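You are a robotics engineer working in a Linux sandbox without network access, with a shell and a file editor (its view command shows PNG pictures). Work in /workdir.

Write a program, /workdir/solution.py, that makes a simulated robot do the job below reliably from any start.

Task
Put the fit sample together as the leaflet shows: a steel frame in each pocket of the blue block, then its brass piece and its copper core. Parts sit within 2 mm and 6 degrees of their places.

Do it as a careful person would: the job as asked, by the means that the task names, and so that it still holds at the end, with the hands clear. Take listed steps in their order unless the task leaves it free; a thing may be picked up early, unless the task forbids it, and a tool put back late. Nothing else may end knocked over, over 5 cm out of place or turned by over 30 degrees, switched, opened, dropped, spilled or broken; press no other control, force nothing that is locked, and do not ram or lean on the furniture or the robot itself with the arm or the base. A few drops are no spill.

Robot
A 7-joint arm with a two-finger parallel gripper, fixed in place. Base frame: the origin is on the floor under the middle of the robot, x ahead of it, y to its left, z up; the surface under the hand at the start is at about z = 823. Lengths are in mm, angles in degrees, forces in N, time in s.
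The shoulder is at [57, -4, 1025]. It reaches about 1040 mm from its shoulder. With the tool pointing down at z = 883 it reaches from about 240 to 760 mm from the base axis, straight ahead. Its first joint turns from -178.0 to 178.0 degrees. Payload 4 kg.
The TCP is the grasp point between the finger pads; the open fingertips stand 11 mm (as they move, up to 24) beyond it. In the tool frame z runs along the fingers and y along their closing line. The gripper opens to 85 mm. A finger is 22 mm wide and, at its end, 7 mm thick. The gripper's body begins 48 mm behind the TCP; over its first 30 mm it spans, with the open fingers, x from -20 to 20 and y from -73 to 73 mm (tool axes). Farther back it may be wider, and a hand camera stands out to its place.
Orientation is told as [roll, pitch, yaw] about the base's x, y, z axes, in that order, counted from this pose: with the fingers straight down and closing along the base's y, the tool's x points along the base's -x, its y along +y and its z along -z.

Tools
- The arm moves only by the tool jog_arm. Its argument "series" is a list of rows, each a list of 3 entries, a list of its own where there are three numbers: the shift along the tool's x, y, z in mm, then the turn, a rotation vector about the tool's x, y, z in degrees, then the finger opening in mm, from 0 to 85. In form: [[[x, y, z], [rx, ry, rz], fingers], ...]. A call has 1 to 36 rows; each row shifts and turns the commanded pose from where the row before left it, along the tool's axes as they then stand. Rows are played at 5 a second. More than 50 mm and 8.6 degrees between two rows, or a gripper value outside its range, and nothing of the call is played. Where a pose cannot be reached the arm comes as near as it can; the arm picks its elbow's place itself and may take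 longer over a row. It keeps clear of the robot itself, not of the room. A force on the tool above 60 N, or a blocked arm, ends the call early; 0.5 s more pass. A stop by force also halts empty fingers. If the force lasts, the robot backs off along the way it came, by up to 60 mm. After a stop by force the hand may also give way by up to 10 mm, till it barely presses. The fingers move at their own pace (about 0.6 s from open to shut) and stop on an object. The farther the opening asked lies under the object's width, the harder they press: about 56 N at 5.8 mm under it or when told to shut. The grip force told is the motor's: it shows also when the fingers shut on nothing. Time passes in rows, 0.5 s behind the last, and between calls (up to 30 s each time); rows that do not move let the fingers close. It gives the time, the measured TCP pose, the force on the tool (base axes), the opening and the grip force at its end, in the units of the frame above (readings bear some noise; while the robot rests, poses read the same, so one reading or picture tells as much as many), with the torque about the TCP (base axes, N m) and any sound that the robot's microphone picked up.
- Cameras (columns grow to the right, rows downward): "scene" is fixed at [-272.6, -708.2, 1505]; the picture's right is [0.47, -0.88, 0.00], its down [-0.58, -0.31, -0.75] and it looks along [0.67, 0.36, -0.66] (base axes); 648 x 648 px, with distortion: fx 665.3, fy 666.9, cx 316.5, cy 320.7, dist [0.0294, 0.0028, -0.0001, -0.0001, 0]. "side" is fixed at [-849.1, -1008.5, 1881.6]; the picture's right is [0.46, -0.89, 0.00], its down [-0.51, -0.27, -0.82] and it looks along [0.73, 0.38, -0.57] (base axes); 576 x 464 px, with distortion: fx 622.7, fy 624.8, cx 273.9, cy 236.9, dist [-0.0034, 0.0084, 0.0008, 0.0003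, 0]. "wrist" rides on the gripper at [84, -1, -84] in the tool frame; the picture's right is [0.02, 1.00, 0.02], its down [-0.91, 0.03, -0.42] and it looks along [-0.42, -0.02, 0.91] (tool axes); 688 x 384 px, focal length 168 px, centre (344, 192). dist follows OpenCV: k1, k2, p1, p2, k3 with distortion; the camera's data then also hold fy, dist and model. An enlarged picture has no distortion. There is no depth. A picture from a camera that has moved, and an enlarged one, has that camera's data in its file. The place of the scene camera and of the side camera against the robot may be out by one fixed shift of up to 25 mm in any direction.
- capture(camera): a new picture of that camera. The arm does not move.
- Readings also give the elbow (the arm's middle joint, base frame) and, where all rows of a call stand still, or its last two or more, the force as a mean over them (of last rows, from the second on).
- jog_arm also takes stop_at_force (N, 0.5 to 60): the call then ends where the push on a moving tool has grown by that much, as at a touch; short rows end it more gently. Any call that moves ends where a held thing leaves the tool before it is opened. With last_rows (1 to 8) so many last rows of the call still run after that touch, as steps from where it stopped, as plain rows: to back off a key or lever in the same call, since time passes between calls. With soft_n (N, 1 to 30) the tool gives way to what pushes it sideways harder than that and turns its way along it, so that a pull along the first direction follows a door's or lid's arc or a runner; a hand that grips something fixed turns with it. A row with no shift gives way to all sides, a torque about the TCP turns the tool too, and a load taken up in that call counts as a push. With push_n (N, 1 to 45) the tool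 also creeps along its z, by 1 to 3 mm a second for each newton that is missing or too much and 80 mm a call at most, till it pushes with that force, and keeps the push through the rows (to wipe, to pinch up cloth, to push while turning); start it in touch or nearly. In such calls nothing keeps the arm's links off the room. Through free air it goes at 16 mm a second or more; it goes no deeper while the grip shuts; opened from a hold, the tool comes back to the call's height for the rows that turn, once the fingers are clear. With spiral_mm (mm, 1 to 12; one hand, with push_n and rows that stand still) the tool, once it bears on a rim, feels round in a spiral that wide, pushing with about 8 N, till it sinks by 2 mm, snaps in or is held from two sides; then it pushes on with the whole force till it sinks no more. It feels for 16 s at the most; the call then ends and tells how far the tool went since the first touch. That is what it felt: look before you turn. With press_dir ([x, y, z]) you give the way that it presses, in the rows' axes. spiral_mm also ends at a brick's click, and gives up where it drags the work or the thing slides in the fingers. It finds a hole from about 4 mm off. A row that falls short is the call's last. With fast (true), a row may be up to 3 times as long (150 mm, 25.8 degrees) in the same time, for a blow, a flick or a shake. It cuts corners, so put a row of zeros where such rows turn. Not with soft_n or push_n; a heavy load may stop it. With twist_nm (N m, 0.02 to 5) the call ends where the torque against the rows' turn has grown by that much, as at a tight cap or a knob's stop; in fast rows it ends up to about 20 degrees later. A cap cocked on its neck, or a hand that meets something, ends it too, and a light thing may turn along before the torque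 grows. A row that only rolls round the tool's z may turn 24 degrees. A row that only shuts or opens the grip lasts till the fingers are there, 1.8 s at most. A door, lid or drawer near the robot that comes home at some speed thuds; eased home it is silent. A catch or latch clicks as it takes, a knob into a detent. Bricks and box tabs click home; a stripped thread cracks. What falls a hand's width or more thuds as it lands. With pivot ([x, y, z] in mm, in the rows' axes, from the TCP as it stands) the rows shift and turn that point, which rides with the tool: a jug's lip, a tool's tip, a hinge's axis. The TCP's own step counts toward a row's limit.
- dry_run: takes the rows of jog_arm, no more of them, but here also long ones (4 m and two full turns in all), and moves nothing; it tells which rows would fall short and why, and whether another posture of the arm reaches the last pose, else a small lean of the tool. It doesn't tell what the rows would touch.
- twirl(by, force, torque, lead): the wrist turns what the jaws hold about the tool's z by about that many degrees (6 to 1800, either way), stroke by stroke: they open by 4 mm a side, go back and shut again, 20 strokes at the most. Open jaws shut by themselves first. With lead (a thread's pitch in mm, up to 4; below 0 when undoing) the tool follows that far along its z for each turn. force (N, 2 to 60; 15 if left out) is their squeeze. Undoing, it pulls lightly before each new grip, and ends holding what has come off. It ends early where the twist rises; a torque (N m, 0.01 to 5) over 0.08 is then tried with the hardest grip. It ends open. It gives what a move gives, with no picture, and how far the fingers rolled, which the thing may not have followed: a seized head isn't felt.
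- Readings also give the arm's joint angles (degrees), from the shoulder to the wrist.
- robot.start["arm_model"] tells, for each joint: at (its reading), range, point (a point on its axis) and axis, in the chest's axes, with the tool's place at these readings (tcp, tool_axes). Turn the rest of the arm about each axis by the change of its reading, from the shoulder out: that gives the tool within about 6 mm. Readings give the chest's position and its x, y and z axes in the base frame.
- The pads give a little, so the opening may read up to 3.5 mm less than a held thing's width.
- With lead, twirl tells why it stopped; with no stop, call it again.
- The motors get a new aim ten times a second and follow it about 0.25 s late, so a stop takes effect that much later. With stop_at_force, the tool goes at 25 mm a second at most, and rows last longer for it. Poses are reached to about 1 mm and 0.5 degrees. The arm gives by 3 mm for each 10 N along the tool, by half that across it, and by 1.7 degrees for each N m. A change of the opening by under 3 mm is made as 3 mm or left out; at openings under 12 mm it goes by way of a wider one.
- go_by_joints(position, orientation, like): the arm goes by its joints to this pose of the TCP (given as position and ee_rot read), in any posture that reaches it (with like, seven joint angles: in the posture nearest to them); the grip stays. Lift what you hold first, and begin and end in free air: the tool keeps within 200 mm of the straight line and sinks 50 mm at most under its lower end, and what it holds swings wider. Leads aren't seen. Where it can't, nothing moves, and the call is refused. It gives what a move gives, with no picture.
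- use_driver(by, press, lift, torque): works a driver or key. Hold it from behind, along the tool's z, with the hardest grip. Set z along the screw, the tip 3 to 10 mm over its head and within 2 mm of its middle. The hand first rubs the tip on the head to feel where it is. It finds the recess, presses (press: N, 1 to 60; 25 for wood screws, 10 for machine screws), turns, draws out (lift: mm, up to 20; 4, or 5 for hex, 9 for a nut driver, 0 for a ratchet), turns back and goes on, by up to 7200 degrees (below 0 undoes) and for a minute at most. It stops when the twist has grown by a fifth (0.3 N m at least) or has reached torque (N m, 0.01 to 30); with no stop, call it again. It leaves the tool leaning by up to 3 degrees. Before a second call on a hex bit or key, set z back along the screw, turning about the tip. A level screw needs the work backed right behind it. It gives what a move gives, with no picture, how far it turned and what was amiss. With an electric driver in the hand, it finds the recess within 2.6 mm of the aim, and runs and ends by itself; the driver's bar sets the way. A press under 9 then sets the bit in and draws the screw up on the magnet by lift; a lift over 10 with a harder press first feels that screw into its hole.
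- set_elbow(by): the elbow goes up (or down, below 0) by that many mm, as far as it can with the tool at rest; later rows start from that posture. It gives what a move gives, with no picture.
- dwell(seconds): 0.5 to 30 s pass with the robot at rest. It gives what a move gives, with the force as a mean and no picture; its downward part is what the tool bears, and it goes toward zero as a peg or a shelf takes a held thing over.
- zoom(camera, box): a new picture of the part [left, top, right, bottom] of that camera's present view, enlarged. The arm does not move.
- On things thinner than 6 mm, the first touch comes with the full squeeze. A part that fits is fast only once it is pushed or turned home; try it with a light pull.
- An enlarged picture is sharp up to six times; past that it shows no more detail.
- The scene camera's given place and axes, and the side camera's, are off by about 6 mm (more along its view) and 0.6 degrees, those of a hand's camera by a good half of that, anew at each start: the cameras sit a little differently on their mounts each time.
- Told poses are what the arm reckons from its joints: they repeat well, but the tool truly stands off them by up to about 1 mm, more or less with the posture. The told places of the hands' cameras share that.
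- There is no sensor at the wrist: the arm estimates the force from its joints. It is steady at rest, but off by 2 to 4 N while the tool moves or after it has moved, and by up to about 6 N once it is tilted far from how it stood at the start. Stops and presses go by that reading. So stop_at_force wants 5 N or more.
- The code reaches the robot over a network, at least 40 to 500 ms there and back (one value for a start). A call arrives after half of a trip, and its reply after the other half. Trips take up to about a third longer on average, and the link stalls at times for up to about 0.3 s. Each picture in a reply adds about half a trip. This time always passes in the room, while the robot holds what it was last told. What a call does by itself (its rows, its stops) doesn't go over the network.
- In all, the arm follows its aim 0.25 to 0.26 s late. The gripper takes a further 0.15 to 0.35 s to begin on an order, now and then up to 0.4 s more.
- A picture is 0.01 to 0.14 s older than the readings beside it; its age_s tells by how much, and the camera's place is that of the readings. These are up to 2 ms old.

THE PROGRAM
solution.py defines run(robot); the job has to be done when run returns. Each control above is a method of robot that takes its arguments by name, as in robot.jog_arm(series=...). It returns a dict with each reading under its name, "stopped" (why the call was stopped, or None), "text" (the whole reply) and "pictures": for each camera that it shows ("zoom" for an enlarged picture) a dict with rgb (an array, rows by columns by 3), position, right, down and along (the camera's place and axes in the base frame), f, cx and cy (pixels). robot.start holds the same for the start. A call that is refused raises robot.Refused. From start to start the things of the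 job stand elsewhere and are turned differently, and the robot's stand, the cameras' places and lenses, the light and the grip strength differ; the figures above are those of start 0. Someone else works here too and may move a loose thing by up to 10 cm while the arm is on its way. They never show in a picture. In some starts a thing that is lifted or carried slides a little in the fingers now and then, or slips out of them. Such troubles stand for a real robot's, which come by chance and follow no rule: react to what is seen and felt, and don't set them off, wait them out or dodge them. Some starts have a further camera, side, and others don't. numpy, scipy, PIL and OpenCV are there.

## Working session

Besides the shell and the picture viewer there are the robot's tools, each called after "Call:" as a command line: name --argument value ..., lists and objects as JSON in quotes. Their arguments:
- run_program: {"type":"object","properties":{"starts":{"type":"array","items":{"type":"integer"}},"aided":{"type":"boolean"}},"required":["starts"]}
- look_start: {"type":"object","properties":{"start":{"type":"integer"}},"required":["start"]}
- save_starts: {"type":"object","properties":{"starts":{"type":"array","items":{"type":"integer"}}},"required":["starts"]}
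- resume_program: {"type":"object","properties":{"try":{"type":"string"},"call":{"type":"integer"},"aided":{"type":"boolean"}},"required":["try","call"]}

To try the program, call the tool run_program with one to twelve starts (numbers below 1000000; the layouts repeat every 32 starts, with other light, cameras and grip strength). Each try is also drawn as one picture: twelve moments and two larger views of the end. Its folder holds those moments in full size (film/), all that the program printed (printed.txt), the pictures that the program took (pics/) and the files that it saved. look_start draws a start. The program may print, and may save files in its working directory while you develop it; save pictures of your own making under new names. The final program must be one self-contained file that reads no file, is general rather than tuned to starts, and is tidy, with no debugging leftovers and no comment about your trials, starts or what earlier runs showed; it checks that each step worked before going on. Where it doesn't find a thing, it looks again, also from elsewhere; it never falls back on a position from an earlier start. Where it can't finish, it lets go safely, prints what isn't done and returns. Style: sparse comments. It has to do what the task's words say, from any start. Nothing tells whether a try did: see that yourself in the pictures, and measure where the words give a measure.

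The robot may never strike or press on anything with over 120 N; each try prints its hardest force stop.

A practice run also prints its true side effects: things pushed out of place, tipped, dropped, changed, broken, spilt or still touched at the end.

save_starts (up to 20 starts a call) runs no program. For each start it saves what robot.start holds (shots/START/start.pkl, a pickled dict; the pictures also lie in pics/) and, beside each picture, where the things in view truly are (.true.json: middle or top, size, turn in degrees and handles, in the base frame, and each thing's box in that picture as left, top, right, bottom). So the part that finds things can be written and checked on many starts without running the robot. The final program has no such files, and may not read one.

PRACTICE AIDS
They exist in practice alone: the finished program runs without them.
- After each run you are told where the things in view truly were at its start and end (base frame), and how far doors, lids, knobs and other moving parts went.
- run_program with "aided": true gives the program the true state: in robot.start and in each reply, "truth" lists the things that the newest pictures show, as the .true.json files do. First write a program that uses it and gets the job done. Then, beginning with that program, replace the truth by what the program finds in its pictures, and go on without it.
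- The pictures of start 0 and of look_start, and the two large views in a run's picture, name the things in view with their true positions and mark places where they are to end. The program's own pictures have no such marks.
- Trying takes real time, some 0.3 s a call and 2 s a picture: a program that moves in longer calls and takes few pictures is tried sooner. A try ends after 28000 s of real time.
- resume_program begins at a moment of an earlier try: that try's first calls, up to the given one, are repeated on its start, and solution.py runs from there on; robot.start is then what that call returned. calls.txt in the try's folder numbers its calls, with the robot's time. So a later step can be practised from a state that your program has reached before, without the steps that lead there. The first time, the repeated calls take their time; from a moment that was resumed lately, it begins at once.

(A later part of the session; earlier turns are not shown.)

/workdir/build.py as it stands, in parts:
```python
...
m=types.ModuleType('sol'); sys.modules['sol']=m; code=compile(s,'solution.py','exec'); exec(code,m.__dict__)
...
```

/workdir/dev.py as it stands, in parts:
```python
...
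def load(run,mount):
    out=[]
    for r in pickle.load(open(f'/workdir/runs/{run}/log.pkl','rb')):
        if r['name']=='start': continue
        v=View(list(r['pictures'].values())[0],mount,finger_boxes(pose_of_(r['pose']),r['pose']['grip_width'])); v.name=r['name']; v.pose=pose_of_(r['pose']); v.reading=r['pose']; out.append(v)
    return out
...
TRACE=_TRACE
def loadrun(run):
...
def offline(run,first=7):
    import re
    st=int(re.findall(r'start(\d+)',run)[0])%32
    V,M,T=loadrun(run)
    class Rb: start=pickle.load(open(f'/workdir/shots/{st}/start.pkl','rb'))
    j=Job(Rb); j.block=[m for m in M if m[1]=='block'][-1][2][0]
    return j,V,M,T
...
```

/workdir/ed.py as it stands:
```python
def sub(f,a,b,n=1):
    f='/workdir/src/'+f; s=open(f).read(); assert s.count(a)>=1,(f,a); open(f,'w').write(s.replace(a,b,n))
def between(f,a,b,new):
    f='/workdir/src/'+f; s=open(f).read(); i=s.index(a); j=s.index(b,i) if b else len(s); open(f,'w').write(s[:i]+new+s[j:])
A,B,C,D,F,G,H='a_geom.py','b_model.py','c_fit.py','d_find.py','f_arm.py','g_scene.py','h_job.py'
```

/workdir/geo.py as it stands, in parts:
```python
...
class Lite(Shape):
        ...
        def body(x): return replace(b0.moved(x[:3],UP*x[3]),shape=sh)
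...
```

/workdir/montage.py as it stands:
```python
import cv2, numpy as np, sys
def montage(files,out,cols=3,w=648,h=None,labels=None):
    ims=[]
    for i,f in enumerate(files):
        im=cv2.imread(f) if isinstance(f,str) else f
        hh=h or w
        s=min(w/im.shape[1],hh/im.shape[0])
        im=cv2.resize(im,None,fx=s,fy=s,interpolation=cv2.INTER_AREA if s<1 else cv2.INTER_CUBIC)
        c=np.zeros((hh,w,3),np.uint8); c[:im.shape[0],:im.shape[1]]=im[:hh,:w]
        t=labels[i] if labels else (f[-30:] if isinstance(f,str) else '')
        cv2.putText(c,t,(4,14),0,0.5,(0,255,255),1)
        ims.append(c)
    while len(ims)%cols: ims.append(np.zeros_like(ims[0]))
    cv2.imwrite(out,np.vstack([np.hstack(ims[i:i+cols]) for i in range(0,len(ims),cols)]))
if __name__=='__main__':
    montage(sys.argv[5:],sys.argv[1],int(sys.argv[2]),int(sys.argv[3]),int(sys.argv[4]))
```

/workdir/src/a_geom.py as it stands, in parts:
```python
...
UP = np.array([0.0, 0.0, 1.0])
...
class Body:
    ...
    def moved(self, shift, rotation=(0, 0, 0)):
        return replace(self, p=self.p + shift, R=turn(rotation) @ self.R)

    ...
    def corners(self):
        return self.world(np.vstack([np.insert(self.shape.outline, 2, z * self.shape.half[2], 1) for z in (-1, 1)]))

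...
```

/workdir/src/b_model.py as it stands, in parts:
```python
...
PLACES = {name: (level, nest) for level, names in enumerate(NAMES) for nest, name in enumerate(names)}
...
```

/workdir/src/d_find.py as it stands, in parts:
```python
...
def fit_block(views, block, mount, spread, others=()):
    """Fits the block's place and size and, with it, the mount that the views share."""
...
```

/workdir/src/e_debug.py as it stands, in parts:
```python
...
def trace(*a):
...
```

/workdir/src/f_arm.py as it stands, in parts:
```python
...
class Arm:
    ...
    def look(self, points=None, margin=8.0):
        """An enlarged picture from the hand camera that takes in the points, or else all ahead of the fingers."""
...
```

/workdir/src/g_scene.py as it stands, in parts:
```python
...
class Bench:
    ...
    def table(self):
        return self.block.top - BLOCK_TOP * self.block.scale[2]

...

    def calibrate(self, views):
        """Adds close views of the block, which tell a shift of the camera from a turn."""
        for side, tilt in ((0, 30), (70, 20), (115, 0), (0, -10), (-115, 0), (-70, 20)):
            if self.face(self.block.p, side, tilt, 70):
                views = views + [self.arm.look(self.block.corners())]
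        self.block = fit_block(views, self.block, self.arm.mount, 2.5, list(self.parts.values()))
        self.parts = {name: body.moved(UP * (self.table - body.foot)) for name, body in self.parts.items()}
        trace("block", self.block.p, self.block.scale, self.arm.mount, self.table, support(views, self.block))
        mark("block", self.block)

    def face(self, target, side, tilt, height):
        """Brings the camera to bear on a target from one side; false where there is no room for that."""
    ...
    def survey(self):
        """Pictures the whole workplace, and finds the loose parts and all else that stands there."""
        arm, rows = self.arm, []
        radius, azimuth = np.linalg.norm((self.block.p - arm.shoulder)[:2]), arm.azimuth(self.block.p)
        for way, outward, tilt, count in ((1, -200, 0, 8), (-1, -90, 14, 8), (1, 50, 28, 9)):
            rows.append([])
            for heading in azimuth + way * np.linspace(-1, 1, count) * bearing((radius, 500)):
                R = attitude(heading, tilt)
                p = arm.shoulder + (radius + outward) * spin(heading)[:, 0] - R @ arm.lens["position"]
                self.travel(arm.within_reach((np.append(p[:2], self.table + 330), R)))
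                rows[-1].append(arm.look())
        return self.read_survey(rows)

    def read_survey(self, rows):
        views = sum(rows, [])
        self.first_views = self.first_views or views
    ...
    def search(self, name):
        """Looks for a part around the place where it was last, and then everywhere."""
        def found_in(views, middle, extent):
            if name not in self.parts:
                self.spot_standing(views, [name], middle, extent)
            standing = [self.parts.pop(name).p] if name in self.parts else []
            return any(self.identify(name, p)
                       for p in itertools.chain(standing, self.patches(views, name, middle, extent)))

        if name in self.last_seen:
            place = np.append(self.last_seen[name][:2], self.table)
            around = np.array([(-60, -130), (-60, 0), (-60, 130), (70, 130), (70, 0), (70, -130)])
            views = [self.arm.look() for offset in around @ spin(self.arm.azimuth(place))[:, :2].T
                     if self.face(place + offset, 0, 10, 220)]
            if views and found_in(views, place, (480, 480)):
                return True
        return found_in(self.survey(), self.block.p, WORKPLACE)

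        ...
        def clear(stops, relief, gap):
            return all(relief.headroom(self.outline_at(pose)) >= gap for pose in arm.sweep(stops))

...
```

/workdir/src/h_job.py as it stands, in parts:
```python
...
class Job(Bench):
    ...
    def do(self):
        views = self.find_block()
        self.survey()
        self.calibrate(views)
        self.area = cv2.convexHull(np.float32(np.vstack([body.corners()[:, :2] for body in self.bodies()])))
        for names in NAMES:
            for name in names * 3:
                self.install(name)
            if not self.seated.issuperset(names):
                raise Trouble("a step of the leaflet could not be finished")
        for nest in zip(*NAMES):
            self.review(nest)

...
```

```bash
cd /workdir && python brief.py 023; grep -E "^spot" runs/021_start67/trace.txt; for d in runs/02[0-3]*; do grep -hE "^spot" $d/trace.txt 2>/dev/null | head -9 | awk -v d=$d '{print $4,$5,$2,$3,d}'; done | sort -n | head -12; tail -4 runs/023_start106/calls.txt; tail -3 runs/023_start110/calls.txt
```

```text
023_start97 
023_start101 hexagon frame: DROP found0.64/0; splined piece: DROP found0.56/0; oblong core: confirm [-0.03 -0.05  0.57] 0.45
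023_start104 square frame: lost found0.65/1 slid7/6(0.80)
023_start106 hexagon frame: DROP found0.64/33 confirm [0.01 0.01 2.97] 0.23; square core: DROP found0.75/89
023_start110 splined piece: touch
023_start112 
023_start113 hexagon frame: slid6/0(0.80); cross piece: touch lost found0.83/0; waisted piece: lost found0.70/0
023_start115 splined piece: touch
023_start117 
023_start119 oblong frame: lost found0.73/0
023_start124 
023_start127 square frame: DROP found0.69/0; splined piece: DROP found0.69/0; hexagon core: confirm [0.02 0.07 2.19] 0.79
spot oblong frame 0.51 0.44 [ 371.99 -542.4   646.06]
spot oblong core 0.45 0.38 [ 364.99 -328.4   655.58]
spot waisted piece 0.43 0.36 [ 495.31 -544.89  649.7 ]
spot hexagon core 0.40 0.36 [ 321.87 -343.01  655.67]
spot square frame 0.39 0.41 [ 295.57 -568.1   645.38]
spot hexagon frame 0.36 0.38 [ 568.18 -434.53  644.12]
spot oblong frame 0.67 0.59 [ 371.54 -540.29  644.48]
spot oblong core 0.67 0.60 [ 366.46 -331.31  655.61]
spot waisted piece 0.64 0.58 [ 493.11 -546.96  650.48]
spot square frame 0.64 0.60 [ 295.59 -566.11  644.93]
spot hexagon core 0.63 0.63 [ 323.7  -345.3   655.62]
spot square core 0.58 0.71 [ 624.99 -224.41  655.49]
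spot hexagon frame 0.58 0.55 [ 566.66 -434.02  645.12]
spot cross piece 0.55 0.55 [ 495.34 -469.96  650.57]
spot splined piece 0.46 0.48 [ 628.24 -328.67  650.05]
spot oblong frame 0.68 0.63 [ 377.2  -538.77  644.31]
spot waisted piece 0.66 0.58 [ 493.56 -547.34  649.55]
0.35 0.37 splined piece runs/021_start84
0.36 0.38 hexagon frame runs/021_start67
0.38 0.27 splined piece runs/020_start57
0.39 0.35 cross piece runs/020_start57
0.39 0.41 square frame runs/021_start67
0.39 0.52 cross piece runs/020_start59
0.40 0.36 hexagon core runs/021_start67
0.40 0.45 splined piece runs/020_start59
0.41 0.31 splined piece runs/020_start33
0.41 0.47 cross piece runs/021_start84
0.41 0.58 square core runs/020_start61
0.43 0.36 waisted piece runs/021_start67
388 618.6 s zoom
389 619.2 s zoom
390 620.7 s jog_arm
391 622.6 s go_by_joints
312 416.9 s zoom
313 419.1 s jog_arm
314 420.9 s go_by_joints
```

```bash
cd /workdir && for r in 021_start67 020_start57 021_start84 020_start59 023_start97; do grep -E "^(block|ways)" runs/$r/trace.txt | cut -c1-220; done; python - <<'E'
from dev import *
V,M,T=loadrun('023_start106'); E={}
for v in V[-9:]: E.update(v.truth)
for n in PLACES: print(n,E[n]['centre'],{k:v for k,v in E[n].items() if k in('tilt','turn','yaw')})
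import glob,re
out=[]
for d in glob.glob('runs/019*')+glob.glob('runs/02*'):
    try: L=[l for l in open(d+'/trace.txt') if l.startswith('block')]
    except OSError: continue
    a,b=[np.array([float(x) for x in re.findall(r'-?\d+\.?\d*',l)]) for l in L[:2]]
    out.append((np.abs(a[9:12]-b[9:12]).max().round(2),d[5:],(a-b)[[2,6,7,8,9,10,11]],a[-2]-b[-2],b[6:12]))
for o in sorted(out,key=lambda o:-o[0])[:6]: print(*o)
print(np.std([o[4] for o in out],0), np.std([o[2] for o in out],0))
E
```

```text
ways [ 433.36 -398.05  640.28] [(0.5410359764274312, array([ 432.67, -398.87,  648.32]), array([0.9 , 0.9 , 0.94])), (0.7326905778932832, array([ 432.69, -398.69,  648.52]), array([0.9 , 0.9 , 0.87]))]
block [ 432.69 -398.69  648.52] [0.9  0.9  0.87] [ 1.97 -4.58 -2.41 -0.04 -0.1   0.03] 634.18 0.73
block [ 432.26 -398.64  648.42] [0.92 0.92 0.87] [  1.52  -2.04 -10.52   0.06  -0.05   0.22] 634.13 0.70
ways [ 350.17 -448.51  670.52] [(0.5387941636405758, array([ 348.51, -448.57,  660.22]), array([0.91, 0.91, 0.95])), (0.7003215633702138, array([ 348.81, -448.22,  660.57]), array([0.9 , 0.9 , 0.93]))]
block [ 348.81 -448.22  660.57] [0.9  0.9  0.93] [ 3.08  4.42  0.66  0.11 -0.21 -0.05] 645.30 0.70
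block [ 348.68 -448.09  660.32] [0.91 0.91 0.88] [ 1.97  3.54 -1.69 -0.09 -0.09  0.18] 645.73 0.70
ways [ 275.23 -401.49  684.56] [(0.32180960550951726, array([ 275.18, -402.38,  693.3 ]), array([0.9, 0.9, 1. ])), (0.7958511860289973, array([ 273.87, -401.82,  694.76]), array([0.87, 0.87, 0.91]))]
block [ 273.87 -401.82  694.76] [0.87 0.87 0.91] [-0.22 -4.46 -4.71 -0.01  0.24  0.06] 679.67 0.80
block [ 273.91 -401.72  694.94] [0.88 0.88 0.92] [-0.41 -2.88 -9.01  0.03  0.15  0.5 ] 679.82 0.77
ways [ 412.81 -473.18  681.04] [(0.5834089785759057, array([ 410.94, -473.87,  673.34]), array([0.89, 0.89, 0.96])), (0.7620265285382839, array([ 410.97, -473.71,  673.34]), array([0.88, 0.88, 0.91]))]
block [ 410.97 -473.71  673.34] [0.88 0.88 0.91] [ 2.49  0.41 -3.84 -0.21 -0.1   0.22] 658.28 0.76
block [ 410.76 -473.82  673.61] [0.89 0.89 0.91] [ 2.68  1.31 -7.56 -0.2  -0.13  0.17] 658.63 0.74
ways [ 346.63 -407.34  728.18] [(0.5523294745867797, array([ 344.98, -407.92,  727.71]), array([0.99, 0.99, 0.98])), (0.7435864952838286, array([ 345.22, -407.6 ,  728.14]), array([0.99, 0.99, 0.97]))]
block [ 345.22 -407.6   728.14] [0.99 0.99 0.97] [ 2.83  3.15  1.36  0.58 -0.31 -0.11] 712.18 0.74
block [ 345.1 -407.8  727.9] [0.99 0.99 0.96] [ 0.79  3.51 -0.58  0.57 -0.11  0.37] 712.13 0.71Traceback (most recent call last):
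  File "<stdin>", line 4, in <module>
KeyError: 'square frame'
```

```bash
cd /workdir && cat > t21.py <<'E'
from dev import *
for run in sys.argv[1:]:
    j,V,M,T=offline(run); L=pickle.load(open(f'runs/{run}/log.pkl','rb'))
    B=[m for m in M if m[1]=='block']; k=B[0][0]+1; mount=V[0].mount; final=mount.copy(); mount[:]=L[k+1]['mount']; m0=mount.copy()
    rows=[V[k:k+8],V[k+8:k+16],V[k+16:k+25]]; res=[]
    for mode in (0,1):
        t=time.time(); j.block=B[0][2][0]; j.parts={}
        if mode: j.block=fit_block(V[k-5:k+25],j.block,mount,4)
        t=time.time()-t; TRACE.clear(); j.read_survey(rows); sc=[float(l.split()[3]) for l in TRACE if l.startswith('spot')]
        res.append(f"n{len(sc)} min{min(sc):.2f} mean{np.mean(sc):.2f} err{max(np.linalg.norm((b.p-T[n]['centre'])[:2]) for n,b in j.parts.items() if n in T):.1f} cl{len(j.clutter)}")
    print(run,(m0-final)[:3],mount-final,res,round(t,1))
E
export OMP_NUM_THREADS=1 OPENBLAS_NUM_THREADS=1; python t21.py 021_start67 020_start57 021_start84 020_start33 & python t21.py 020_start59 023_start97 020_start61 021_start76; wait
python - <<'E'
from dev import *
V,M,T=loadrun('023_start106'); print([len(v.truth) for v in V][-60:]); E={}
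for i,v in enumerate(V): E.update({n:(i,t) for n,t in v.truth.items()})
for n in PLACES: print(n,E[n][0],E[n][1]['centre'])
E
```

```text
021_start67 [ 0.45 -2.53  8.11] [-0.57  1.38 -1.19  0.2   0.13 -0.22] ['n6 min0.36 mean0.42 err5.3 cl5249', 'n9 min0.50 mean0.63 err2.8 cl5066'] 2.1
020_start57 [1.11 0.89 2.35] [-0.28  0.77 -0.33  0.09  0.19 -0.65] ['n9 min0.38 mean0.51 err1.3 cl5461', 'n9 min0.49 mean0.60 err1.4 cl4538'] 1.9
021_start84 [ 0.2  -1.58  4.29] [-0.55 -0.59 -0.33 -0.1   0.17 -0.24] ['n9 min0.35 mean0.51 err1.3 cl5328', 'n9 min0.51 mean0.61 err1.0 cl5187'] 2.3
020_start33 [ 1.23  1.96 -3.35] [-0.71 -0.43 -0.36 -0.09  0.06  0.27] ['n9 min0.41 mean0.56 err3.2 cl6081', 'n9 min0.56 mean0.63 err1.4 cl4357'] 2.7
020_start59 [-0.18 -0.89  3.72] [-0.66  0.18 -0.31 -0.    0.11 -0.08] ['n9 min0.39 mean0.52 err2.0 cl4757', 'n9 min0.55 mean0.62 err1.6 cl4467'] 1.9
023_start97 [ 2.04 -0.36  1.93] [-1.22 -0.14 -0.54 -0.05  0.3  -0.25] ['n9 min0.46 mean0.59 err2.4 cl6821', 'n9 min0.58 mean0.64 err1.3 cl5708'] 2.1
020_start61 [-2.94 -1.53  6.01] [ 0.78 -0.1   0.02 -0.01 -0.2   0.35] ['n9 min0.41 mean0.52 err3.2 cl7367', 'n9 min0.55 mean0.64 err1.1 cl5962'] 2.2
021_start76 [-1.35  0.66  0.82] [ 0.04  0.58  0.4   0.1  -0.08  0.22] ['n9 min0.47 mean0.61 err1.0 cl5697', 'n9 min0.56 mean0.65 err0.8 cl5403'] 2.3
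[0, 0, 0, 0, 0, 0, 0, 0, 0, 0, 0, 0, 0, 12, 12, 12, 12, 12, 12, 12, 12, 12, 12, 11, 11, 12, 12, 12, 11, 12, 12, 12, 12, 12, 12, 12, 12, 12, 0, 0, 0, 0, 0, 0, 0, 0, 0, 0, 0, 0, 0, 0, 0, 0, 0, 0, 0, 0, 0, 0]
square frame 105 [407.0, -452.0, 765.0]
hexagon frame 105 [344.0, -492.0, 765.0]
oblong frame 105 [283.0, -531.0, 765.0]
cross piece 105 [407.0, -452.0, 771.0]
splined piece 105 [345.0, -492.0, 771.0]
waisted piece 105 [283.0, -531.0, 771.0]
square core 105 [407.0, -451.0, 820.0]
hexagon core 105 [426.0, -611.0, 767.0]
oblong core 105 [487.0, -584.0, 767.0]
```

```bash
cd /workdir && python - <<'E'
import pickle,glob,itertools
for d in sorted(glob.glob('runs/01[89]*')+glob.glob('runs/02*')):
    try: L=pickle.load(open(d+'/log.pkl','rb'))
    except OSError: continue
    E={}
    for r in L: E.update({t['name']:t for t in r.get('truth',[])})
    fl={n:t.get('tilt') for n,t in E.items() if n.split()[-1] in('frame','piece','core') and t.get('tilt',0)>5}
    gaps=[(g[0],g[-1]) for k,g in ((k,list(g)) for k,g in itertools.groupby(range(len(L)),key=lambda i:not L[i].get('truth'))) if k and len(g)>1]
    if fl or gaps: print(d,len(L),fl,gaps)
    if '106' in d: print([t for t in L[105]['truth'] if t['name']=='square core'], L[106].keys(), L[106]['text'][:400])
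E
grep -nE "^(picture|=====|TROUBLE|found|confirm|stage)" runs/023_start106/trace.txt | cut -c1-60 | awk '{printf "%s; ", $0}' | sed 's/[0-9]*:picture //g' | cut -c100-2600
```

```text
runs/018_start15 191 {'hexagon core': 180} []
runs/018_start2 157 {'oblong core': 180} []
runs/018_start4 162 {'hexagon core': 180, 'waisted piece': 180, 'oblong core': 180} [(84, 95), (99, 151)]
runs/020_start55 101 {} [(56, 58)]
runs/021_start68 244 {'square core': 90} []
runs/022_start68 213 {'square core': 179} [(174, 212)]
runs/022_start70 161 {'oblong core': 180} []
runs/022_start73 253 {'splined piece': 90} []
runs/022_start75 174 {'square core': 179, 'hexagon frame': 180} [(71, 101), (127, 173)]
runs/022_start77 195 {'hexagon frame': 180, 'splined piece': 180} [(47, 58), (134, 143), (157, 165)]
runs/022_start92 293 {'square core': 90} []
runs/023_start106 128 {'square core': 180, 'hexagon frame': 180} [(63, 80), (106, 127)]
[{'name': 'square core', 'centre': [407.0, -451.0, 820.0], 'size': [24.0, 24.0, 50.0], 'yaw': 33.0, 'tilt': 180, 'foot_top_z': [795.0, 846.0]}] dict_keys(['stopped', 'text', '3.84 times; it has an f, cx and cy of its own', 'truth', 'pictures', 'name', 'pose', 'mount']) 3.84 times; it has an f, cx and cy of its own
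runs/023_start119 112 {} [(67, 69)]
7; 28; 29; 30; 31; 32; 33; 34; 35; 36; 37; 95:===== square frame; 38; 39; 40; 41; 42; 43; 154:confirm [ 0.06 -0.07  0.47] 0.80; 155:===== hexagon frame; 44; 45; 46; 180:TROUBLE Trouble('the hexagon frame is not where it shoul; 185:===== hexagon frame; 47; 48; 49; 50; 51; 52; 53; 54; 55; 56; 207:found hexagon frame 0.64 (array([ 344.49, -494.72,  777.; 57; 209:confirm [0.01 0.01 2.97] 0.23; 58; 59; 60; 61; 62; 63; 265:confirm [-0.26 -0.21 -0.58] 0.79; 266:===== oblong frame; 64; 65; 66; 67; 68; 69; 312:confirm [0.26 0.05 0.02] 0.80; 313:===== cross piece; 70; 71; 72; 73; 74; 75; 363:confirm [0.06 0.04 0.14] 0.75; 364:===== splined piece; 76; 77; 78; 79; 80; 81; 421:confirm [0.22 0.06 0.11] 0.72; 422:===== waisted piece; 82; 83; 84; 85; 86; 87; 469:confirm [-0.02 -0.05 -0.12] 0.80; 470:===== square core; 88; 89; 90; 497:TROUBLE Trouble('the square core is not where it should ; 502:===== square core; 91; 92; 93; 94; 95; 96; 97; 98; 99; 100; 524:found square core 0.75 (array([ 267.59, -630.88,  750.87; 101; 102; 103; 104; 105; 106; 576:confirm [-0.09  0.02 -0.28] 0.65; 577:===== hexagon core; 107; 108; 109; 110; 111; 112; 624:confirm [ 0.05  0.02 -0.87] 0.78; 625:===== oblong core; 113; 114; 115; 116; 117; 118; 678:confirm [0.06 0.04 0.81] 0.80; 119; 681:confirm [-0.06 -0.05  0.36] 0.71; 120; 683:confirm [0.1  0.07 0.91] 0.78; 121; 685:confirm [-0.06 -0.03  0.21] 0.66; 122; 688:confirm [ 0.02 -0.05 -0.29] 0.69; 123; 690:confirm [ 0.16  0.02 -0.37] 0.77; 124; 692:confirm [ 0.16  0.07 -0.5 ] 0.72; 125; 695:confirm [-0.03 -0.05 -0.53] 0.75; 126; 697:confirm [0.05 0.01 0.79] 0.83; 127; 699:confirm [0.05 0.02 0.87] 0.80; 
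```

```bash
cd /workdir && python - <<'E'
from dev import *
V,M,T=loadrun('023_start106')
ims=[(255*(V[i].rgb[...,::-1]/255.)**.7).astype('u1') for i in (44,60,63,88,101,103)]
montage(ims,'my/m.png',3,688,384)
E
```

```text
(no output)
```

View /workdir/my/m.png

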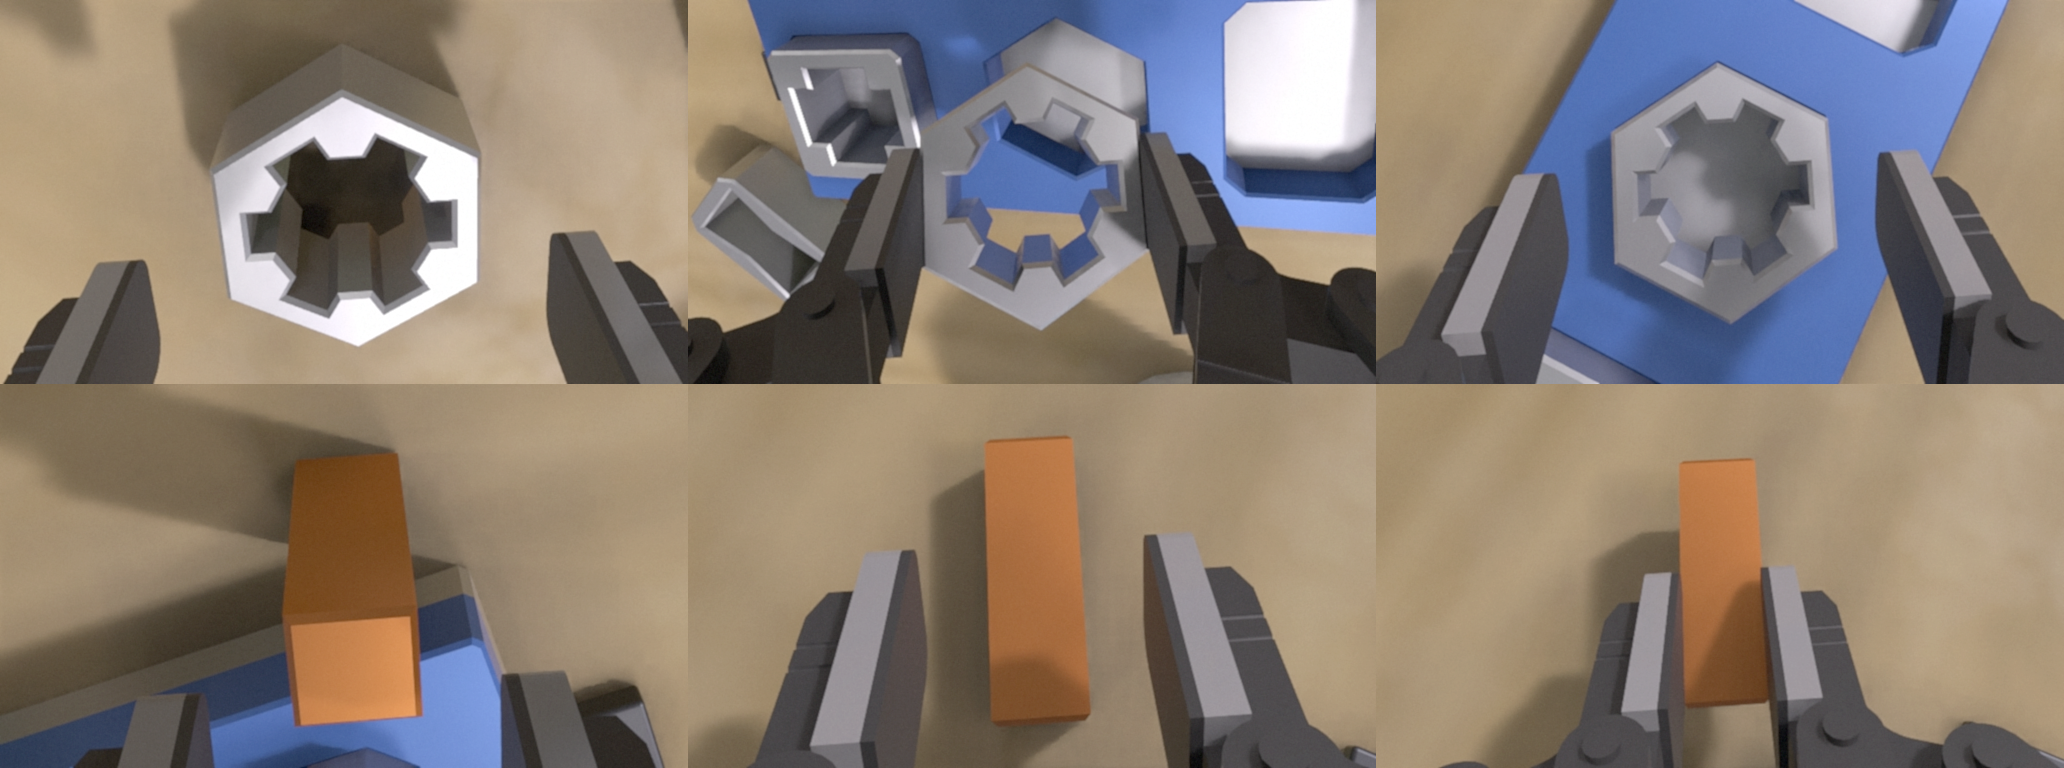

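```bash
cd /workdir && cat > e.py <<'E'
from ed import *
between(G,'''    def calibrate(self''','''        trace("block", self.block.p, self.block.scale, self.arm.mount''','''    def close_views(self):
        sides = (0, 30), (70, 20), (115, 0), (0, -10), (-115, 0), (-70, 20)
        return [self.arm.look(self.block.corners()) for side, tilt in sides if self.face(self.block.p, side, tilt, 70)]

    def calibrate(self, views, spread):
        """Refits the block and the camera's mount to more views."""
        self.block = fit_block(views, self.block, self.arm.mount, spread, list(self.parts.values()))
        self.parts = {name: replace(body, scale=self.block.scale) for name, body in self.parts.items()}
        self.parts = {name: body.moved(UP * (self.table - body.foot)) for name, body in self.parts.items()}
''')
sub(G,'''        """Pictures the whole workplace, and finds the loose parts and all else that stands there."""
''','''        """Rows of pictures that cover the whole workplace."""
''')
sub(G,'''        return self.read_survey(rows)

    def read_survey(self, rows):
''','''        return rows

    def read_survey(self, rows):
        """Notes the loose parts and all else that stands on the table."""
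''')
sub(G,'found_in(self.survey(),','found_in(self.read_survey(self.survey()),')
sub(H,'''        self.survey()
        self.calibrate(views)
''','''        rows = self.survey()
        self.calibrate(sum(rows, views), 4)
        self.read_survey(rows)
        self.calibrate(views + self.close_views(), 2.5)
''')
E
python e.py && python build.py dev; grep -hE "^(block|inspect)" runs/021_start67/trace.txt | head -8; python - <<'E'
from dev import *
for run in ['021_start67','020_start57','021_start84','020_start59','021_start76','023_start97','021_start68','023_start110']:
    V,M,T=loadrun(run); B=[m[2][0] for m in M if m[1]=='block']; I=[m[2][0].scale[2] for m in M if m[1]=='inspect']
    print(run,B[0].scale.round(3)*100,B[1].scale.round(3)*100,'true',np.array(T['oblong frame']['size'][:2])/(.46,.66),T['oblong core']['size'][2]/.5,'inspect',np.percentile(I,[0,50,100])*100)
E
```

```text
unused []
1547 lines
block [ 432.69 -398.69  648.52] [0.9  0.9  0.87] [ 1.97 -4.58 -2.41 -0.04 -0.1   0.03] 634.18 0.73
block [ 432.26 -398.64  648.42] [0.92 0.92 0.87] [  1.52  -2.04 -10.52   0.06  -0.05   0.22] 634.13 0.70
inspect [ 0.48 -0.8   0.27] [ 0.    0.   -0.15] [0.92 0.92 0.86] -0.06 0.85
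inspect [-0.14 -0.04  0.3 ] [ 0.    0.   -0.03] [0.92 0.92 0.85] 0.26 0.84
inspect [ 0.29 -0.78  0.31] [0.  0.  0.3] [0.92 0.92 0.85] 0.20 0.84
inspect [-0.06 -0.35  0.07] [ 0.    0.   -0.03] [0.92 0.92 0.85] 0.28 0.83
inspect [ 0.37 -0.31  0.62] [ 0.    0.   -0.02] [0.92 0.92 0.86] -0.20 0.87
inspect [ 0.   -0.27 -0.11] [ 0.    0.   -0.01] [0.92 0.92 0.86] -0.27 0.84
021_start67 [89.7 89.7 86.9] [91.8 91.8 86.6] true [91.3  92.42] 86.0 inspect [85.28 85.67 86.18]
020_start57 [90.4 90.4 92.5] [91.  91.  88.4] true [91.3  90.91] 88.0 inspect [87.69 88.24 89.03]
021_start84 [86.8 86.8 91.4] [87.8 87.8 91.7] true [86.96 87.88] 92.0 inspect [90.58 91.44 91.95]
020_start59 [88.3 88.3 91.3] [89.1 89.1 90.8] true [89.13 89.39] 90.0 inspect [89.1  89.61 90.13]
021_start76 [104.8 104.8 116.1] [104.9 104.9 121.8] true [104.35 104.55] 122.0 inspect [119.79 120.57 121.31]
023_start97 [98.6 98.6 96.7] [99.3 99.3 95.5] true [100.    98.48] 96.0 inspect [94.99 95.48 95.89]
021_start68 [99.6 99.6 91.5] [98.2 98.2 87.6] true [97.83 96.97] 88.0 inspect [89.09 90.14 90.73]
023_start110 [100.8 100.8 104.2] [100.7 100.7 107.8] true [100. 100.] 108.0 inspect [107.19 107.83 108.56]
```

```bash
cd /workdir && cat > e.py <<'E'
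from ed import *
sub(G,'''        self.parts = {name: replace(body, scale=self.block.scale) for name, body in self.parts.items()}
        self.parts = {name: body.moved(UP * (self.table - body.foot)) for name, body in self.parts.items()}
''','''        for name, body in self.parts.items():
            body = replace(body, scale=self.block.scale)
            self.parts[name] = body.moved(UP * (self.table - body.foot))
''')
E
python e.py && python build.py dev
```

```text
unused []
1548 lines
```

Call:
run_program --starts '[131,134,137,139,141,152,153,154,155,157,158,130]' --aided true

```text
start 131: the program ran to its end; ended at 454 s after 311 calls; force stops 0; side effects: none; picture: runs/024_start131/film.png
truly, at the start (base frame, mm): square frame middle [295.0, -568.0, 646.0], turned 4.0 degrees; cross piece middle [495.0, -472.0, 651.0], turned 145.0 degrees; square core middle [625.0, -225.0, 657.0], turned -171.0 degrees; hexagon frame middle [566.0, -436.0, 646.0], turned 161.0 degrees; splined piece middle [628.0, -330.0, 651.0], turned 67.0 degrees; hexagon core middle [323.0, -347.0, 657.0], turned -46.0 degrees; oblong frame middle [371.0, -542.0, 646.0], turned -146.0 degrees; waisted piece middle [492.0, -549.0, 651.0], turned -100.0 degrees; oblong core middle [366.0, -333.0, 657.0], turned 105.0 degrees; large round billet middle [201.0, -430.0, 700.0], turned -157.0 degrees
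truly, at the end (base frame, mm): square frame middle [481.0, -351.0, 655.0], turned 45.0 degrees; cross piece middle [481.0, -351.0, 660.0], turned 135.0 degrees; square core middle [481.0, -351.0, 665.0], turned -136.0 degrees; hexagon frame middle [432.0, -400.0, 655.0], turned -135.0 degrees; splined piece middle [432.0, -400.0, 660.0], turned 45.0 degrees; hexagon core middle [432.0, -400.0, 665.0], turned -75.0 degrees; oblong frame middle [383.0, -448.0, 655.0], turned -135.0 degrees; waisted piece middle [383.0, -448.0, 660.0], turned 45.0 degrees; oblong core middle [383.0, -448.0, 665.0], turned 45.0 degrees; large round billet middle [201.0, -430.0, 700.0], turned -157.0 degrees; leaflet middle [617.0, -664.0, 744.0], turned -129.0 degrees
All nine parts are seen in their places.

start 134: the program ran to its end; ended at 497 s after 354 calls; force stops 0; side effects: none; picture: runs/024_start134/film.png
truly, at the start (base frame, mm): square frame middle [589.0, -307.0, 602.0], turned 4.0 degrees; cross piece middle [115.0, -528.0, 606.0], turned -141.0 degrees; square core middle [496.0, -391.0, 611.0], turned 122.0 degrees; hexagon frame middle [457.0, -204.0, 602.0], turned -73.0 degrees; splined piece middle [652.0, -233.0, 606.0], turned -120.0 degrees; hexagon core middle [398.0, -560.0, 611.0], turned -61.0 degrees; oblong frame middle [232.0, -289.0, 602.0], turned -107.0 degrees; waisted piece middle [443.0, -116.0, 606.0], turned 66.0 degrees; oblong core middle [316.0, -312.0, 611.0], turned 137.0 degrees; leaflet middle [651.0, -567.0, 707.0], turned -131.0 degrees
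truly, at the end (base frame, mm): square frame middle [440.0, -295.0, 610.0], turned -38.0 degrees; cross piece middle [439.0, -295.0, 614.0], turned -128.0 degrees; square core middle [439.0, -295.0, 619.0], turned 142.0 degrees; hexagon frame middle [395.0, -353.0, 610.0], turned -68.0 degrees; splined piece middle [395.0, -353.0, 614.0], turned -128.0 degrees; hexagon core middle [395.0, -353.0, 619.0], turned -68.0 degrees; oblong frame middle [351.0, -409.0, 610.0], turned -128.0 degrees; waisted piece middle [351.0, -408.0, 614.0], turned 52.0 degrees; oblong core middle [351.0, -408.0, 619.0], turned 52.0 degrees; leaflet middle [651.0, -567.0, 707.0], turned -131.0 degrees
All nine parts are seen in their places.

start 137: the program ran to its end; ended at 578 s after 358 calls; force stops 0; side effects: none; picture: runs/024_start137/film.png
truly, at the start (base frame, mm): square frame middle [411.0, -691.0, 689.0], turned 168.0 degrees; cross piece middle [488.0, -507.0, 695.0], turned 145.0 degrees; square core middle [665.0, -413.0, 700.0], turned 1.0 degrees; hexagon frame middle [606.0, -213.0, 689.0], turned -104.0 degrees; splined piece middle [410.0, -308.0, 695.0], turned -115.0 degrees; hexagon core middle [395.0, -455.0, 700.0], turned -54.0 degrees; oblong frame middle [497.0, -230.0, 689.0], turned -65.0 degrees; waisted piece middle [333.0, -428.0, 695.0], turned -131.0 degrees; oblong core middle [421.0, -591.0, 700.0], turned 8.0 degrees
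truly, at the end (base frame, mm): square frame middle [543.0, -310.0, 698.0], turned -120.0 degrees; cross piece middle [542.0, -310.0, 704.0], turned 150.0 degrees; square core middle [542.0, -310.0, 709.0], turned -30.0 degrees; hexagon frame middle [509.0, -369.0, 698.0], turned -60.0 degrees; splined piece middle [508.0, -369.0, 704.0], turned -120.0 degrees; hexagon core middle [508.0, -369.0, 709.0], turned -61.0 degrees; oblong frame middle [475.0, -427.0, 698.0], turned -120.0 degrees; waisted piece middle [475.0, -427.0, 704.0], turned -120.0 degrees; oblong core middle [475.0, -427.0, 709.0], turned 60.0 degrees; leaflet middle [775.0, -503.0, 810.0], turned -123.0 degrees; filter carton middle [750.0, -132.0, 749.0], turned -58.0 degrees
All nine parts are seen in their places.

start 139: the program ran to its end; ended at 454 s after 328 calls; force stops 0; side effects: none; picture: runs/024_start139/film.png
truly, at the start (base frame, mm): square frame middle [401.0, -316.0, 736.0], turned -123.0 degrees; cross piece middle [606.0, -233.0, 742.0], turned 11.0 degrees; square core middle [477.0, -160.0, 747.0], turned 165.0 degrees; hexagon frame middle [691.0, -141.0, 736.0], turned -76.0 degrees; splined piece middle [439.0, -260.0, 742.0], turned 135.0 degrees; hexagon core middle [232.0, -472.0, 747.0], turned -104.0 degrees; oblong frame middle [462.0, -95.0, 736.0], turned -81.0 degrees; waisted piece middle [368.0, -398.0, 742.0], turned 46.0 degrees; oblong core middle [558.0, -489.0, 747.0], turned 113.0 degrees; cutting gel tub middle [299.0, -607.0, 776.0], turned 20.0 degrees
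truly, at the end (base frame, mm): square frame middle [556.0, -291.0, 746.0], turned -41.0 degrees; cross piece middle [556.0, -291.0, 751.0], turned -41.0 degrees; square core middle [556.0, -291.0, 757.0], turned -131.0 degrees; hexagon frame middle [512.0, -343.0, 746.0], turned -130.0 degrees; splined piece middle [512.0, -343.0, 751.0], turned 110.0 degrees; hexagon core middle [512.0, -343.0, 757.0], turned -70.0 degrees; oblong frame middle [469.0, -393.0, 746.0], turned -131.0 degrees; waisted piece middle [469.0, -393.0, 751.0], turned 49.0 degrees; oblong core middle [469.0, -393.0, 757.0], turned 49.0 degrees; cutting gel tub middle [299.0, -607.0, 776.0], turned 20.0 degrees; leaflet middle [849.0, -433.0, 849.0], turned -114.0 degrees
All nine parts are seen in their places.

start 141: the program ran to its end; ended at 480 s after 364 calls; force stops 0; side effects: none; picture: runs/024_start141/film.png
truly, at the start (base frame, mm): square frame middle [452.0, -378.0, 687.0], turned 39.0 degrees; cross piece middle [468.0, -636.0, 692.0], turned -91.0 degrees; square core middle [522.0, -520.0, 698.0], turned 171.0 degrees; hexagon frame middle [620.0, -486.0, 687.0], turned -116.0 degrees; splined piece middle [327.0, -665.0, 692.0], turned 53.0 degrees; hexagon core middle [315.0, -441.0, 698.0], turned 52.0 degrees; oblong frame middle [685.0, -386.0, 687.0], turned 85.0 degrees; waisted piece middle [486.0, -206.0, 692.0], turned -26.0 degrees; oblong core middle [305.0, -597.0, 698.0], turned 49.0 degrees; way oil bottle middle [351.0, -275.0, 774.0], turned -127.0 degrees; filter carton middle [875.0, -270.0, 752.0], turned -66.0 degrees
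truly, at the end (base frame, mm): square frame middle [494.0, -464.0, 696.0], turned 50.0 degrees; cross piece middle [494.0, -464.0, 701.0], turned -40.0 degrees; square core middle [494.0, -464.0, 707.0], turned 140.0 degrees; hexagon frame middle [445.0, -522.0, 696.0], turned -130.0 degrees; splined piece middle [444.0, -522.0, 701.0], turned 110.0 degrees; hexagon core middle [444.0, -522.0, 707.0], turned 50.0 degrees; oblong frame middle [397.0, -579.0, 696.0], turned 50.0 degrees; waisted piece middle [397.0, -579.0, 701.0], turned -130.0 degrees; oblong core middle [396.0, -579.0, 707.0], turned 50.0 degrees; way oil bottle middle [351.0, -275.0, 774.0], turned -127.0 degrees; leaflet middle [760.0, -732.0, 794.0], turned -126.0 degrees
All nine parts are seen in their places.

start 152: the program ran to its end; ended at 463 s after 322 calls; force stops 0; side effects: none; picture: runs/024_start152/film.png
truly, at the start (base frame, mm): square frame middle [670.0, -213.0, 692.0], turned 123.0 degrees; cross piece middle [568.0, -377.0, 697.0], turned -152.0 degrees; square core middle [632.0, -429.0, 703.0], turned 132.0 degrees; hexagon frame middle [409.0, -108.0, 692.0], turned 78.0 degrees; splined piece middle [293.0, -300.0, 697.0], turned -135.0 degrees; hexagon core middle [465.0, -17.0, 703.0], turned -151.0 degrees; oblong frame middle [428.0, -217.0, 692.0], turned -165.0 degrees; waisted piece middle [811.0, -137.0, 697.0], turned -114.0 degrees; oblong core middle [611.0, -184.0, 703.0], turned -29.0 degrees
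truly, at the end (base frame, mm): square frame middle [537.0, -213.0, 701.0], turned 143.0 degrees; cross piece middle [537.0, -213.0, 707.0], turned -128.0 degrees; square core middle [537.0, -213.0, 712.0], turned 53.0 degrees; hexagon frame middle [492.0, -272.0, 701.0], turned 52.0 degrees; splined piece middle [492.0, -272.0, 707.0], turned -128.0 degrees; hexagon core middle [492.0, -272.0, 712.0], turned -127.0 degrees; oblong frame middle [448.0, -330.0, 701.0], turned -127.0 degrees; waisted piece middle [448.0, -330.0, 707.0], turned -127.0 degrees; oblong core middle [448.0, -330.0, 712.0], turned -127.0 degrees; cutting gel tub middle [267.0, -479.0, 732.0], turned -37.0 degrees; leaflet middle [746.0, -530.0, 802.0], turned -126.0 degrees
All nine parts are seen in their places.

start 153: the program ran to its end; ended at 519 s after 353 calls; force stops 0; side effects: none; picture: runs/024_start153/film.png
truly, at the start (base frame, mm): square frame middle [130.0, -596.0, 657.0], turned 100.0 degrees; cross piece middle [481.0, -502.0, 663.0], turned -106.0 degrees; square core middle [270.0, -588.0, 668.0], turned 52.0 degrees; hexagon frame middle [222.0, -357.0, 657.0], turned -155.0 degrees; splined piece middle [557.0, -261.0, 663.0], turned -137.0 degrees; hexagon core middle [626.0, -433.0, 668.0], turned -23.0 degrees; oblong frame middle [295.0, -282.0, 657.0], turned 115.0 degrees; waisted piece middle [170.0, -506.0, 663.0], turned 29.0 degrees; oblong core middle [214.0, -614.0, 668.0], turned 65.0 degrees; mixing beaker middle [-79.0, -658.0, 707.0], turned -91.0 degrees
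truly, at the end (base frame, mm): square frame middle [401.0, -404.0, 666.0], turned 130.0 degrees; cross piece middle [401.0, -404.0, 672.0], turned -140.0 degrees; square core middle [401.0, -404.0, 677.0], turned 40.0 degrees; hexagon frame middle [348.0, -448.0, 666.0], turned -140.0 degrees; splined piece middle [348.0, -448.0, 672.0], turned -140.0 degrees; hexagon core middle [348.0, -448.0, 677.0], turned 40.0 degrees; oblong frame middle [297.0, -492.0, 666.0], turned 40.0 degrees; waisted piece middle [296.0, -491.0, 672.0], turned 40.0 degrees; oblong core middle [296.0, -491.0, 677.0], turned 40.0 degrees; leaflet middle [593.0, -694.0, 771.0], turned -139.0 degrees
All nine parts are seen in their places.

start 154: the program ran to its end; ended at 881 s after 494 calls; force stops 0; side effects: none; picture: runs/024_start154/film.png
truly, at the start (base frame, mm): square frame middle [127.0, -684.0, 908.0], turned 75.0 degrees; cross piece middle [319.0, -514.0, 915.0], turned -172.0 degrees; square core middle [196.0, -607.0, 922.0], turned 11.0 degrees; hexagon frame middle [109.0, -528.0, 908.0], turned 70.0 degrees; splined piece middle [483.0, -176.0, 915.0], turned -58.0 degrees; hexagon core middle [238.0, -617.0, 922.0], turned -129.0 degrees; oblong frame middle [578.0, -401.0, 908.0], turned 148.0 degrees; waisted piece middle [485.0, -349.0, 915.0], turned 49.0 degrees; oblong core middle [401.0, -317.0, 922.0], turned 151.0 degrees
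truly, at the end (base frame, mm): square frame middle [370.0, -372.0, 920.0], turned 36.0 degrees; cross piece middle [370.0, -372.0, 927.0], turned -144.0 degrees; square core middle [370.0, -372.0, 934.0], turned -143.0 degrees; hexagon frame middle [307.0, -417.0, 920.0], turned 96.0 degrees; splined piece middle [307.0, -417.0, 927.0], turned -84.0 degrees; hexagon core middle [307.0, -417.0, 934.0], turned -144.0 degrees; oblong frame middle [246.0, -461.0, 920.0], turned 36.0 degrees; waisted piece middle [246.0, -462.0, 927.0], turned 36.0 degrees; oblong core middle [246.0, -462.0, 934.0], turned -144.0 degrees; leaflet middle [567.0, -711.0, 1052.0], turned -148.0 degrees
All nine parts are seen in their places.

start 155: the program ran to its end; ended at 664 s after 358 calls; force stops 0; side effects: none; picture: runs/024_start155/film.png
truly, at the start (base frame, mm): square frame middle [122.0, -599.0, 671.0], turned 167.0 degrees; cross piece middle [484.0, -576.0, 676.0], turned 47.0 degrees; square core middle [688.0, -309.0, 681.0], turned -141.0 degrees; hexagon frame middle [258.0, -388.0, 671.0], turned 67.0 degrees; splined piece middle [393.0, -390.0, 676.0], turned -35.0 degrees; hexagon core middle [599.0, -353.0, 681.0], turned -67.0 degrees; oblong frame middle [534.0, -348.0, 671.0], turned 172.0 degrees; waisted piece middle [339.0, -592.0, 676.0], turned -9.0 degrees; oblong core middle [380.0, -287.0, 681.0], turned -33.0 degrees
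truly, at the end (base frame, mm): square frame middle [463.0, -430.0, 680.0], turned -140.0 degrees; cross piece middle [463.0, -430.0, 685.0], turned 40.0 degrees; square core middle [463.0, -430.0, 690.0], turned -140.0 degrees; hexagon frame middle [411.0, -474.0, 680.0], turned 100.0 degrees; splined piece middle [411.0, -473.0, 685.0], turned 40.0 degrees; hexagon core middle [411.0, -473.0, 690.0], turned -81.0 degrees; oblong frame middle [361.0, -516.0, 680.0], turned -140.0 degrees; waisted piece middle [360.0, -516.0, 685.0], turned 40.0 degrees; oblong core middle [360.0, -516.0, 690.0], turned -140.0 degrees; leaflet middle [642.0, -685.0, 775.0], turned -143.0 degrees
All nine parts are seen in their places.

start 157: the program ran to its end; ended at 485 s after 315 calls; force stops 0; side effects: none; picture: runs/024_start157/film.png
truly, at the start (base frame, mm): square frame middle [624.0, -209.0, 720.0], turned 3.0 degrees; cross piece middle [337.0, -645.0, 726.0], turned -99.0 degrees; square core middle [542.0, -243.0, 732.0], turned 13.0 degrees; hexagon frame middle [467.0, -479.0, 720.0], turned 101.0 degrees; splined piece middle [305.0, -349.0, 726.0], turned -174.0 degrees; hexagon core middle [247.0, -564.0, 732.0], turned 74.0 degrees; oblong frame middle [554.0, -119.0, 720.0], turned 164.0 degrees; waisted piece middle [399.0, -515.0, 726.0], turned -70.0 degrees; oblong core middle [150.0, -381.0, 732.0], turned -53.0 degrees; way oil bottle middle [381.0, -87.0, 800.0], turned -28.0 degrees; cutting gel tub middle [806.0, -119.0, 763.0], turned -165.0 degrees
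truly, at the end (base frame, mm): square frame middle [447.0, -330.0, 730.0], turned 53.0 degrees; cross piece middle [447.0, -330.0, 735.0], turned -37.0 degrees; square core middle [447.0, -330.0, 741.0], turned -37.0 degrees; hexagon frame middle [403.0, -389.0, 730.0], turned 173.0 degrees; splined piece middle [403.0, -389.0, 735.0], turned -127.0 degrees; hexagon core middle [403.0, -389.0, 741.0], turned 54.0 degrees; oblong frame middle [359.0, -446.0, 730.0], turned 53.0 degrees; waisted piece middle [359.0, -446.0, 735.0], turned -127.0 degrees; oblong core middle [359.0, -446.0, 741.0], turned 53.0 degrees; way oil bottle middle [381.0, -87.0, 800.0], turned -28.0 degrees; leaflet middle [697.0, -574.0, 838.0], turned -124.0 degrees
All nine parts are seen in their places.

start 158: the program ran to its end; ended at 607 s after 332 calls; force stops 0; side effects: none; picture: runs/024_start158/film.png
truly, at the start (base frame, mm): square frame middle [466.0, -221.0, 670.0], turned -65.0 degrees; cross piece middle [338.0, -610.0, 676.0], turned 81.0 degrees; square core middle [493.0, -515.0, 681.0], turned -105.0 degrees; hexagon frame middle [529.0, -383.0, 670.0], turned -171.0 degrees; splined piece middle [467.0, -481.0, 676.0], turned -99.0 degrees; hexagon core middle [469.0, -308.0, 681.0], turned 54.0 degrees; oblong frame middle [192.0, -337.0, 670.0], turned 29.0 degrees; waisted piece middle [363.0, -531.0, 676.0], turned 123.0 degrees; oblong core middle [226.0, -309.0, 681.0], turned 24.0 degrees; way oil bottle middle [456.0, -39.0, 749.0], turned 76.0 degrees
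truly, at the end (base frame, mm): square frame middle [428.0, -372.0, 679.0], turned -45.0 degrees; cross piece middle [428.0, -372.0, 685.0], turned 135.0 degrees; square core middle [427.0, -372.0, 690.0], turned -135.0 degrees; hexagon frame middle [380.0, -419.0, 679.0], turned 165.0 degrees; splined piece middle [380.0, -418.0, 685.0], turned -75.0 degrees; hexagon core middle [380.0, -418.0, 690.0], turned 45.0 degrees; oblong frame middle [334.0, -464.0, 679.0], turned 45.0 degrees; waisted piece middle [334.0, -464.0, 685.0], turned 45.0 degrees; oblong core middle [334.0, -464.0, 690.0], turned 45.0 degrees; leaflet middle [537.0, -697.0, 780.0], turned -132.0 degrees; way oil bottle middle [456.0, -39.0, 749.0], turned 76.0 degrees
All nine parts are seen in their places.

start 130: the program ran to its end; ended at 516 s after 330 calls; force stops 0; side effects: none; picture: runs/024_start130/film.png
truly, at the start (base frame, mm): square frame middle [556.0, -352.0, 627.0], turned -148.0 degrees; cross piece middle [390.0, -585.0, 632.0], turned -139.0 degrees; square core middle [359.0, -512.0, 637.0], turned 32.0 degrees; hexagon frame middle [514.0, -159.0, 627.0], turned 16.0 degrees; splined piece middle [124.0, -424.0, 632.0], turned -74.0 degrees; hexagon core middle [600.0, -62.0, 637.0], turned -27.0 degrees; oblong frame middle [273.0, -252.0, 627.0], turned 142.0 degrees; waisted piece middle [478.0, -377.0, 632.0], turned -70.0 degrees; oblong core middle [536.0, -260.0, 637.0], turned 168.0 degrees; filter carton middle [486.0, 96.0, 688.0], turned -81.0 degrees; way oil bottle middle [388.0, -55.0, 708.0], turned 106.0 degrees
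truly, at the end (base frame, mm): square frame middle [430.0, -233.0, 635.0], turned 144.0 degrees; cross piece middle [430.0, -233.0, 640.0], turned 144.0 degrees; square core middle [430.0, -233.0, 645.0], turned 54.0 degrees; hexagon frame middle [390.0, -288.0, 635.0], turned -7.0 degrees; splined piece middle [390.0, -288.0, 640.0], turned -7.0 degrees; hexagon core middle [390.0, -288.0, 645.0], turned -67.0 degrees; oblong frame middle [350.0, -341.0, 635.0], turned 54.0 degrees; waisted piece middle [350.0, -341.0, 640.0], turned -126.0 degrees; oblong core middle [350.0, -341.0, 645.0], turned -127.0 degrees; way oil bottle middle [388.0, -55.0, 708.0], turned 106.0 degrees; filter carton middle [486.0, 96.0, 688.0], turned -81.0 degrees; leaflet middle [648.0, -504.0, 731.0], turned -134.0 degrees; large round billet middle [218.0, -622.0, 683.0], turned 162.0 degrees
All nine parts are seen in their places.
```

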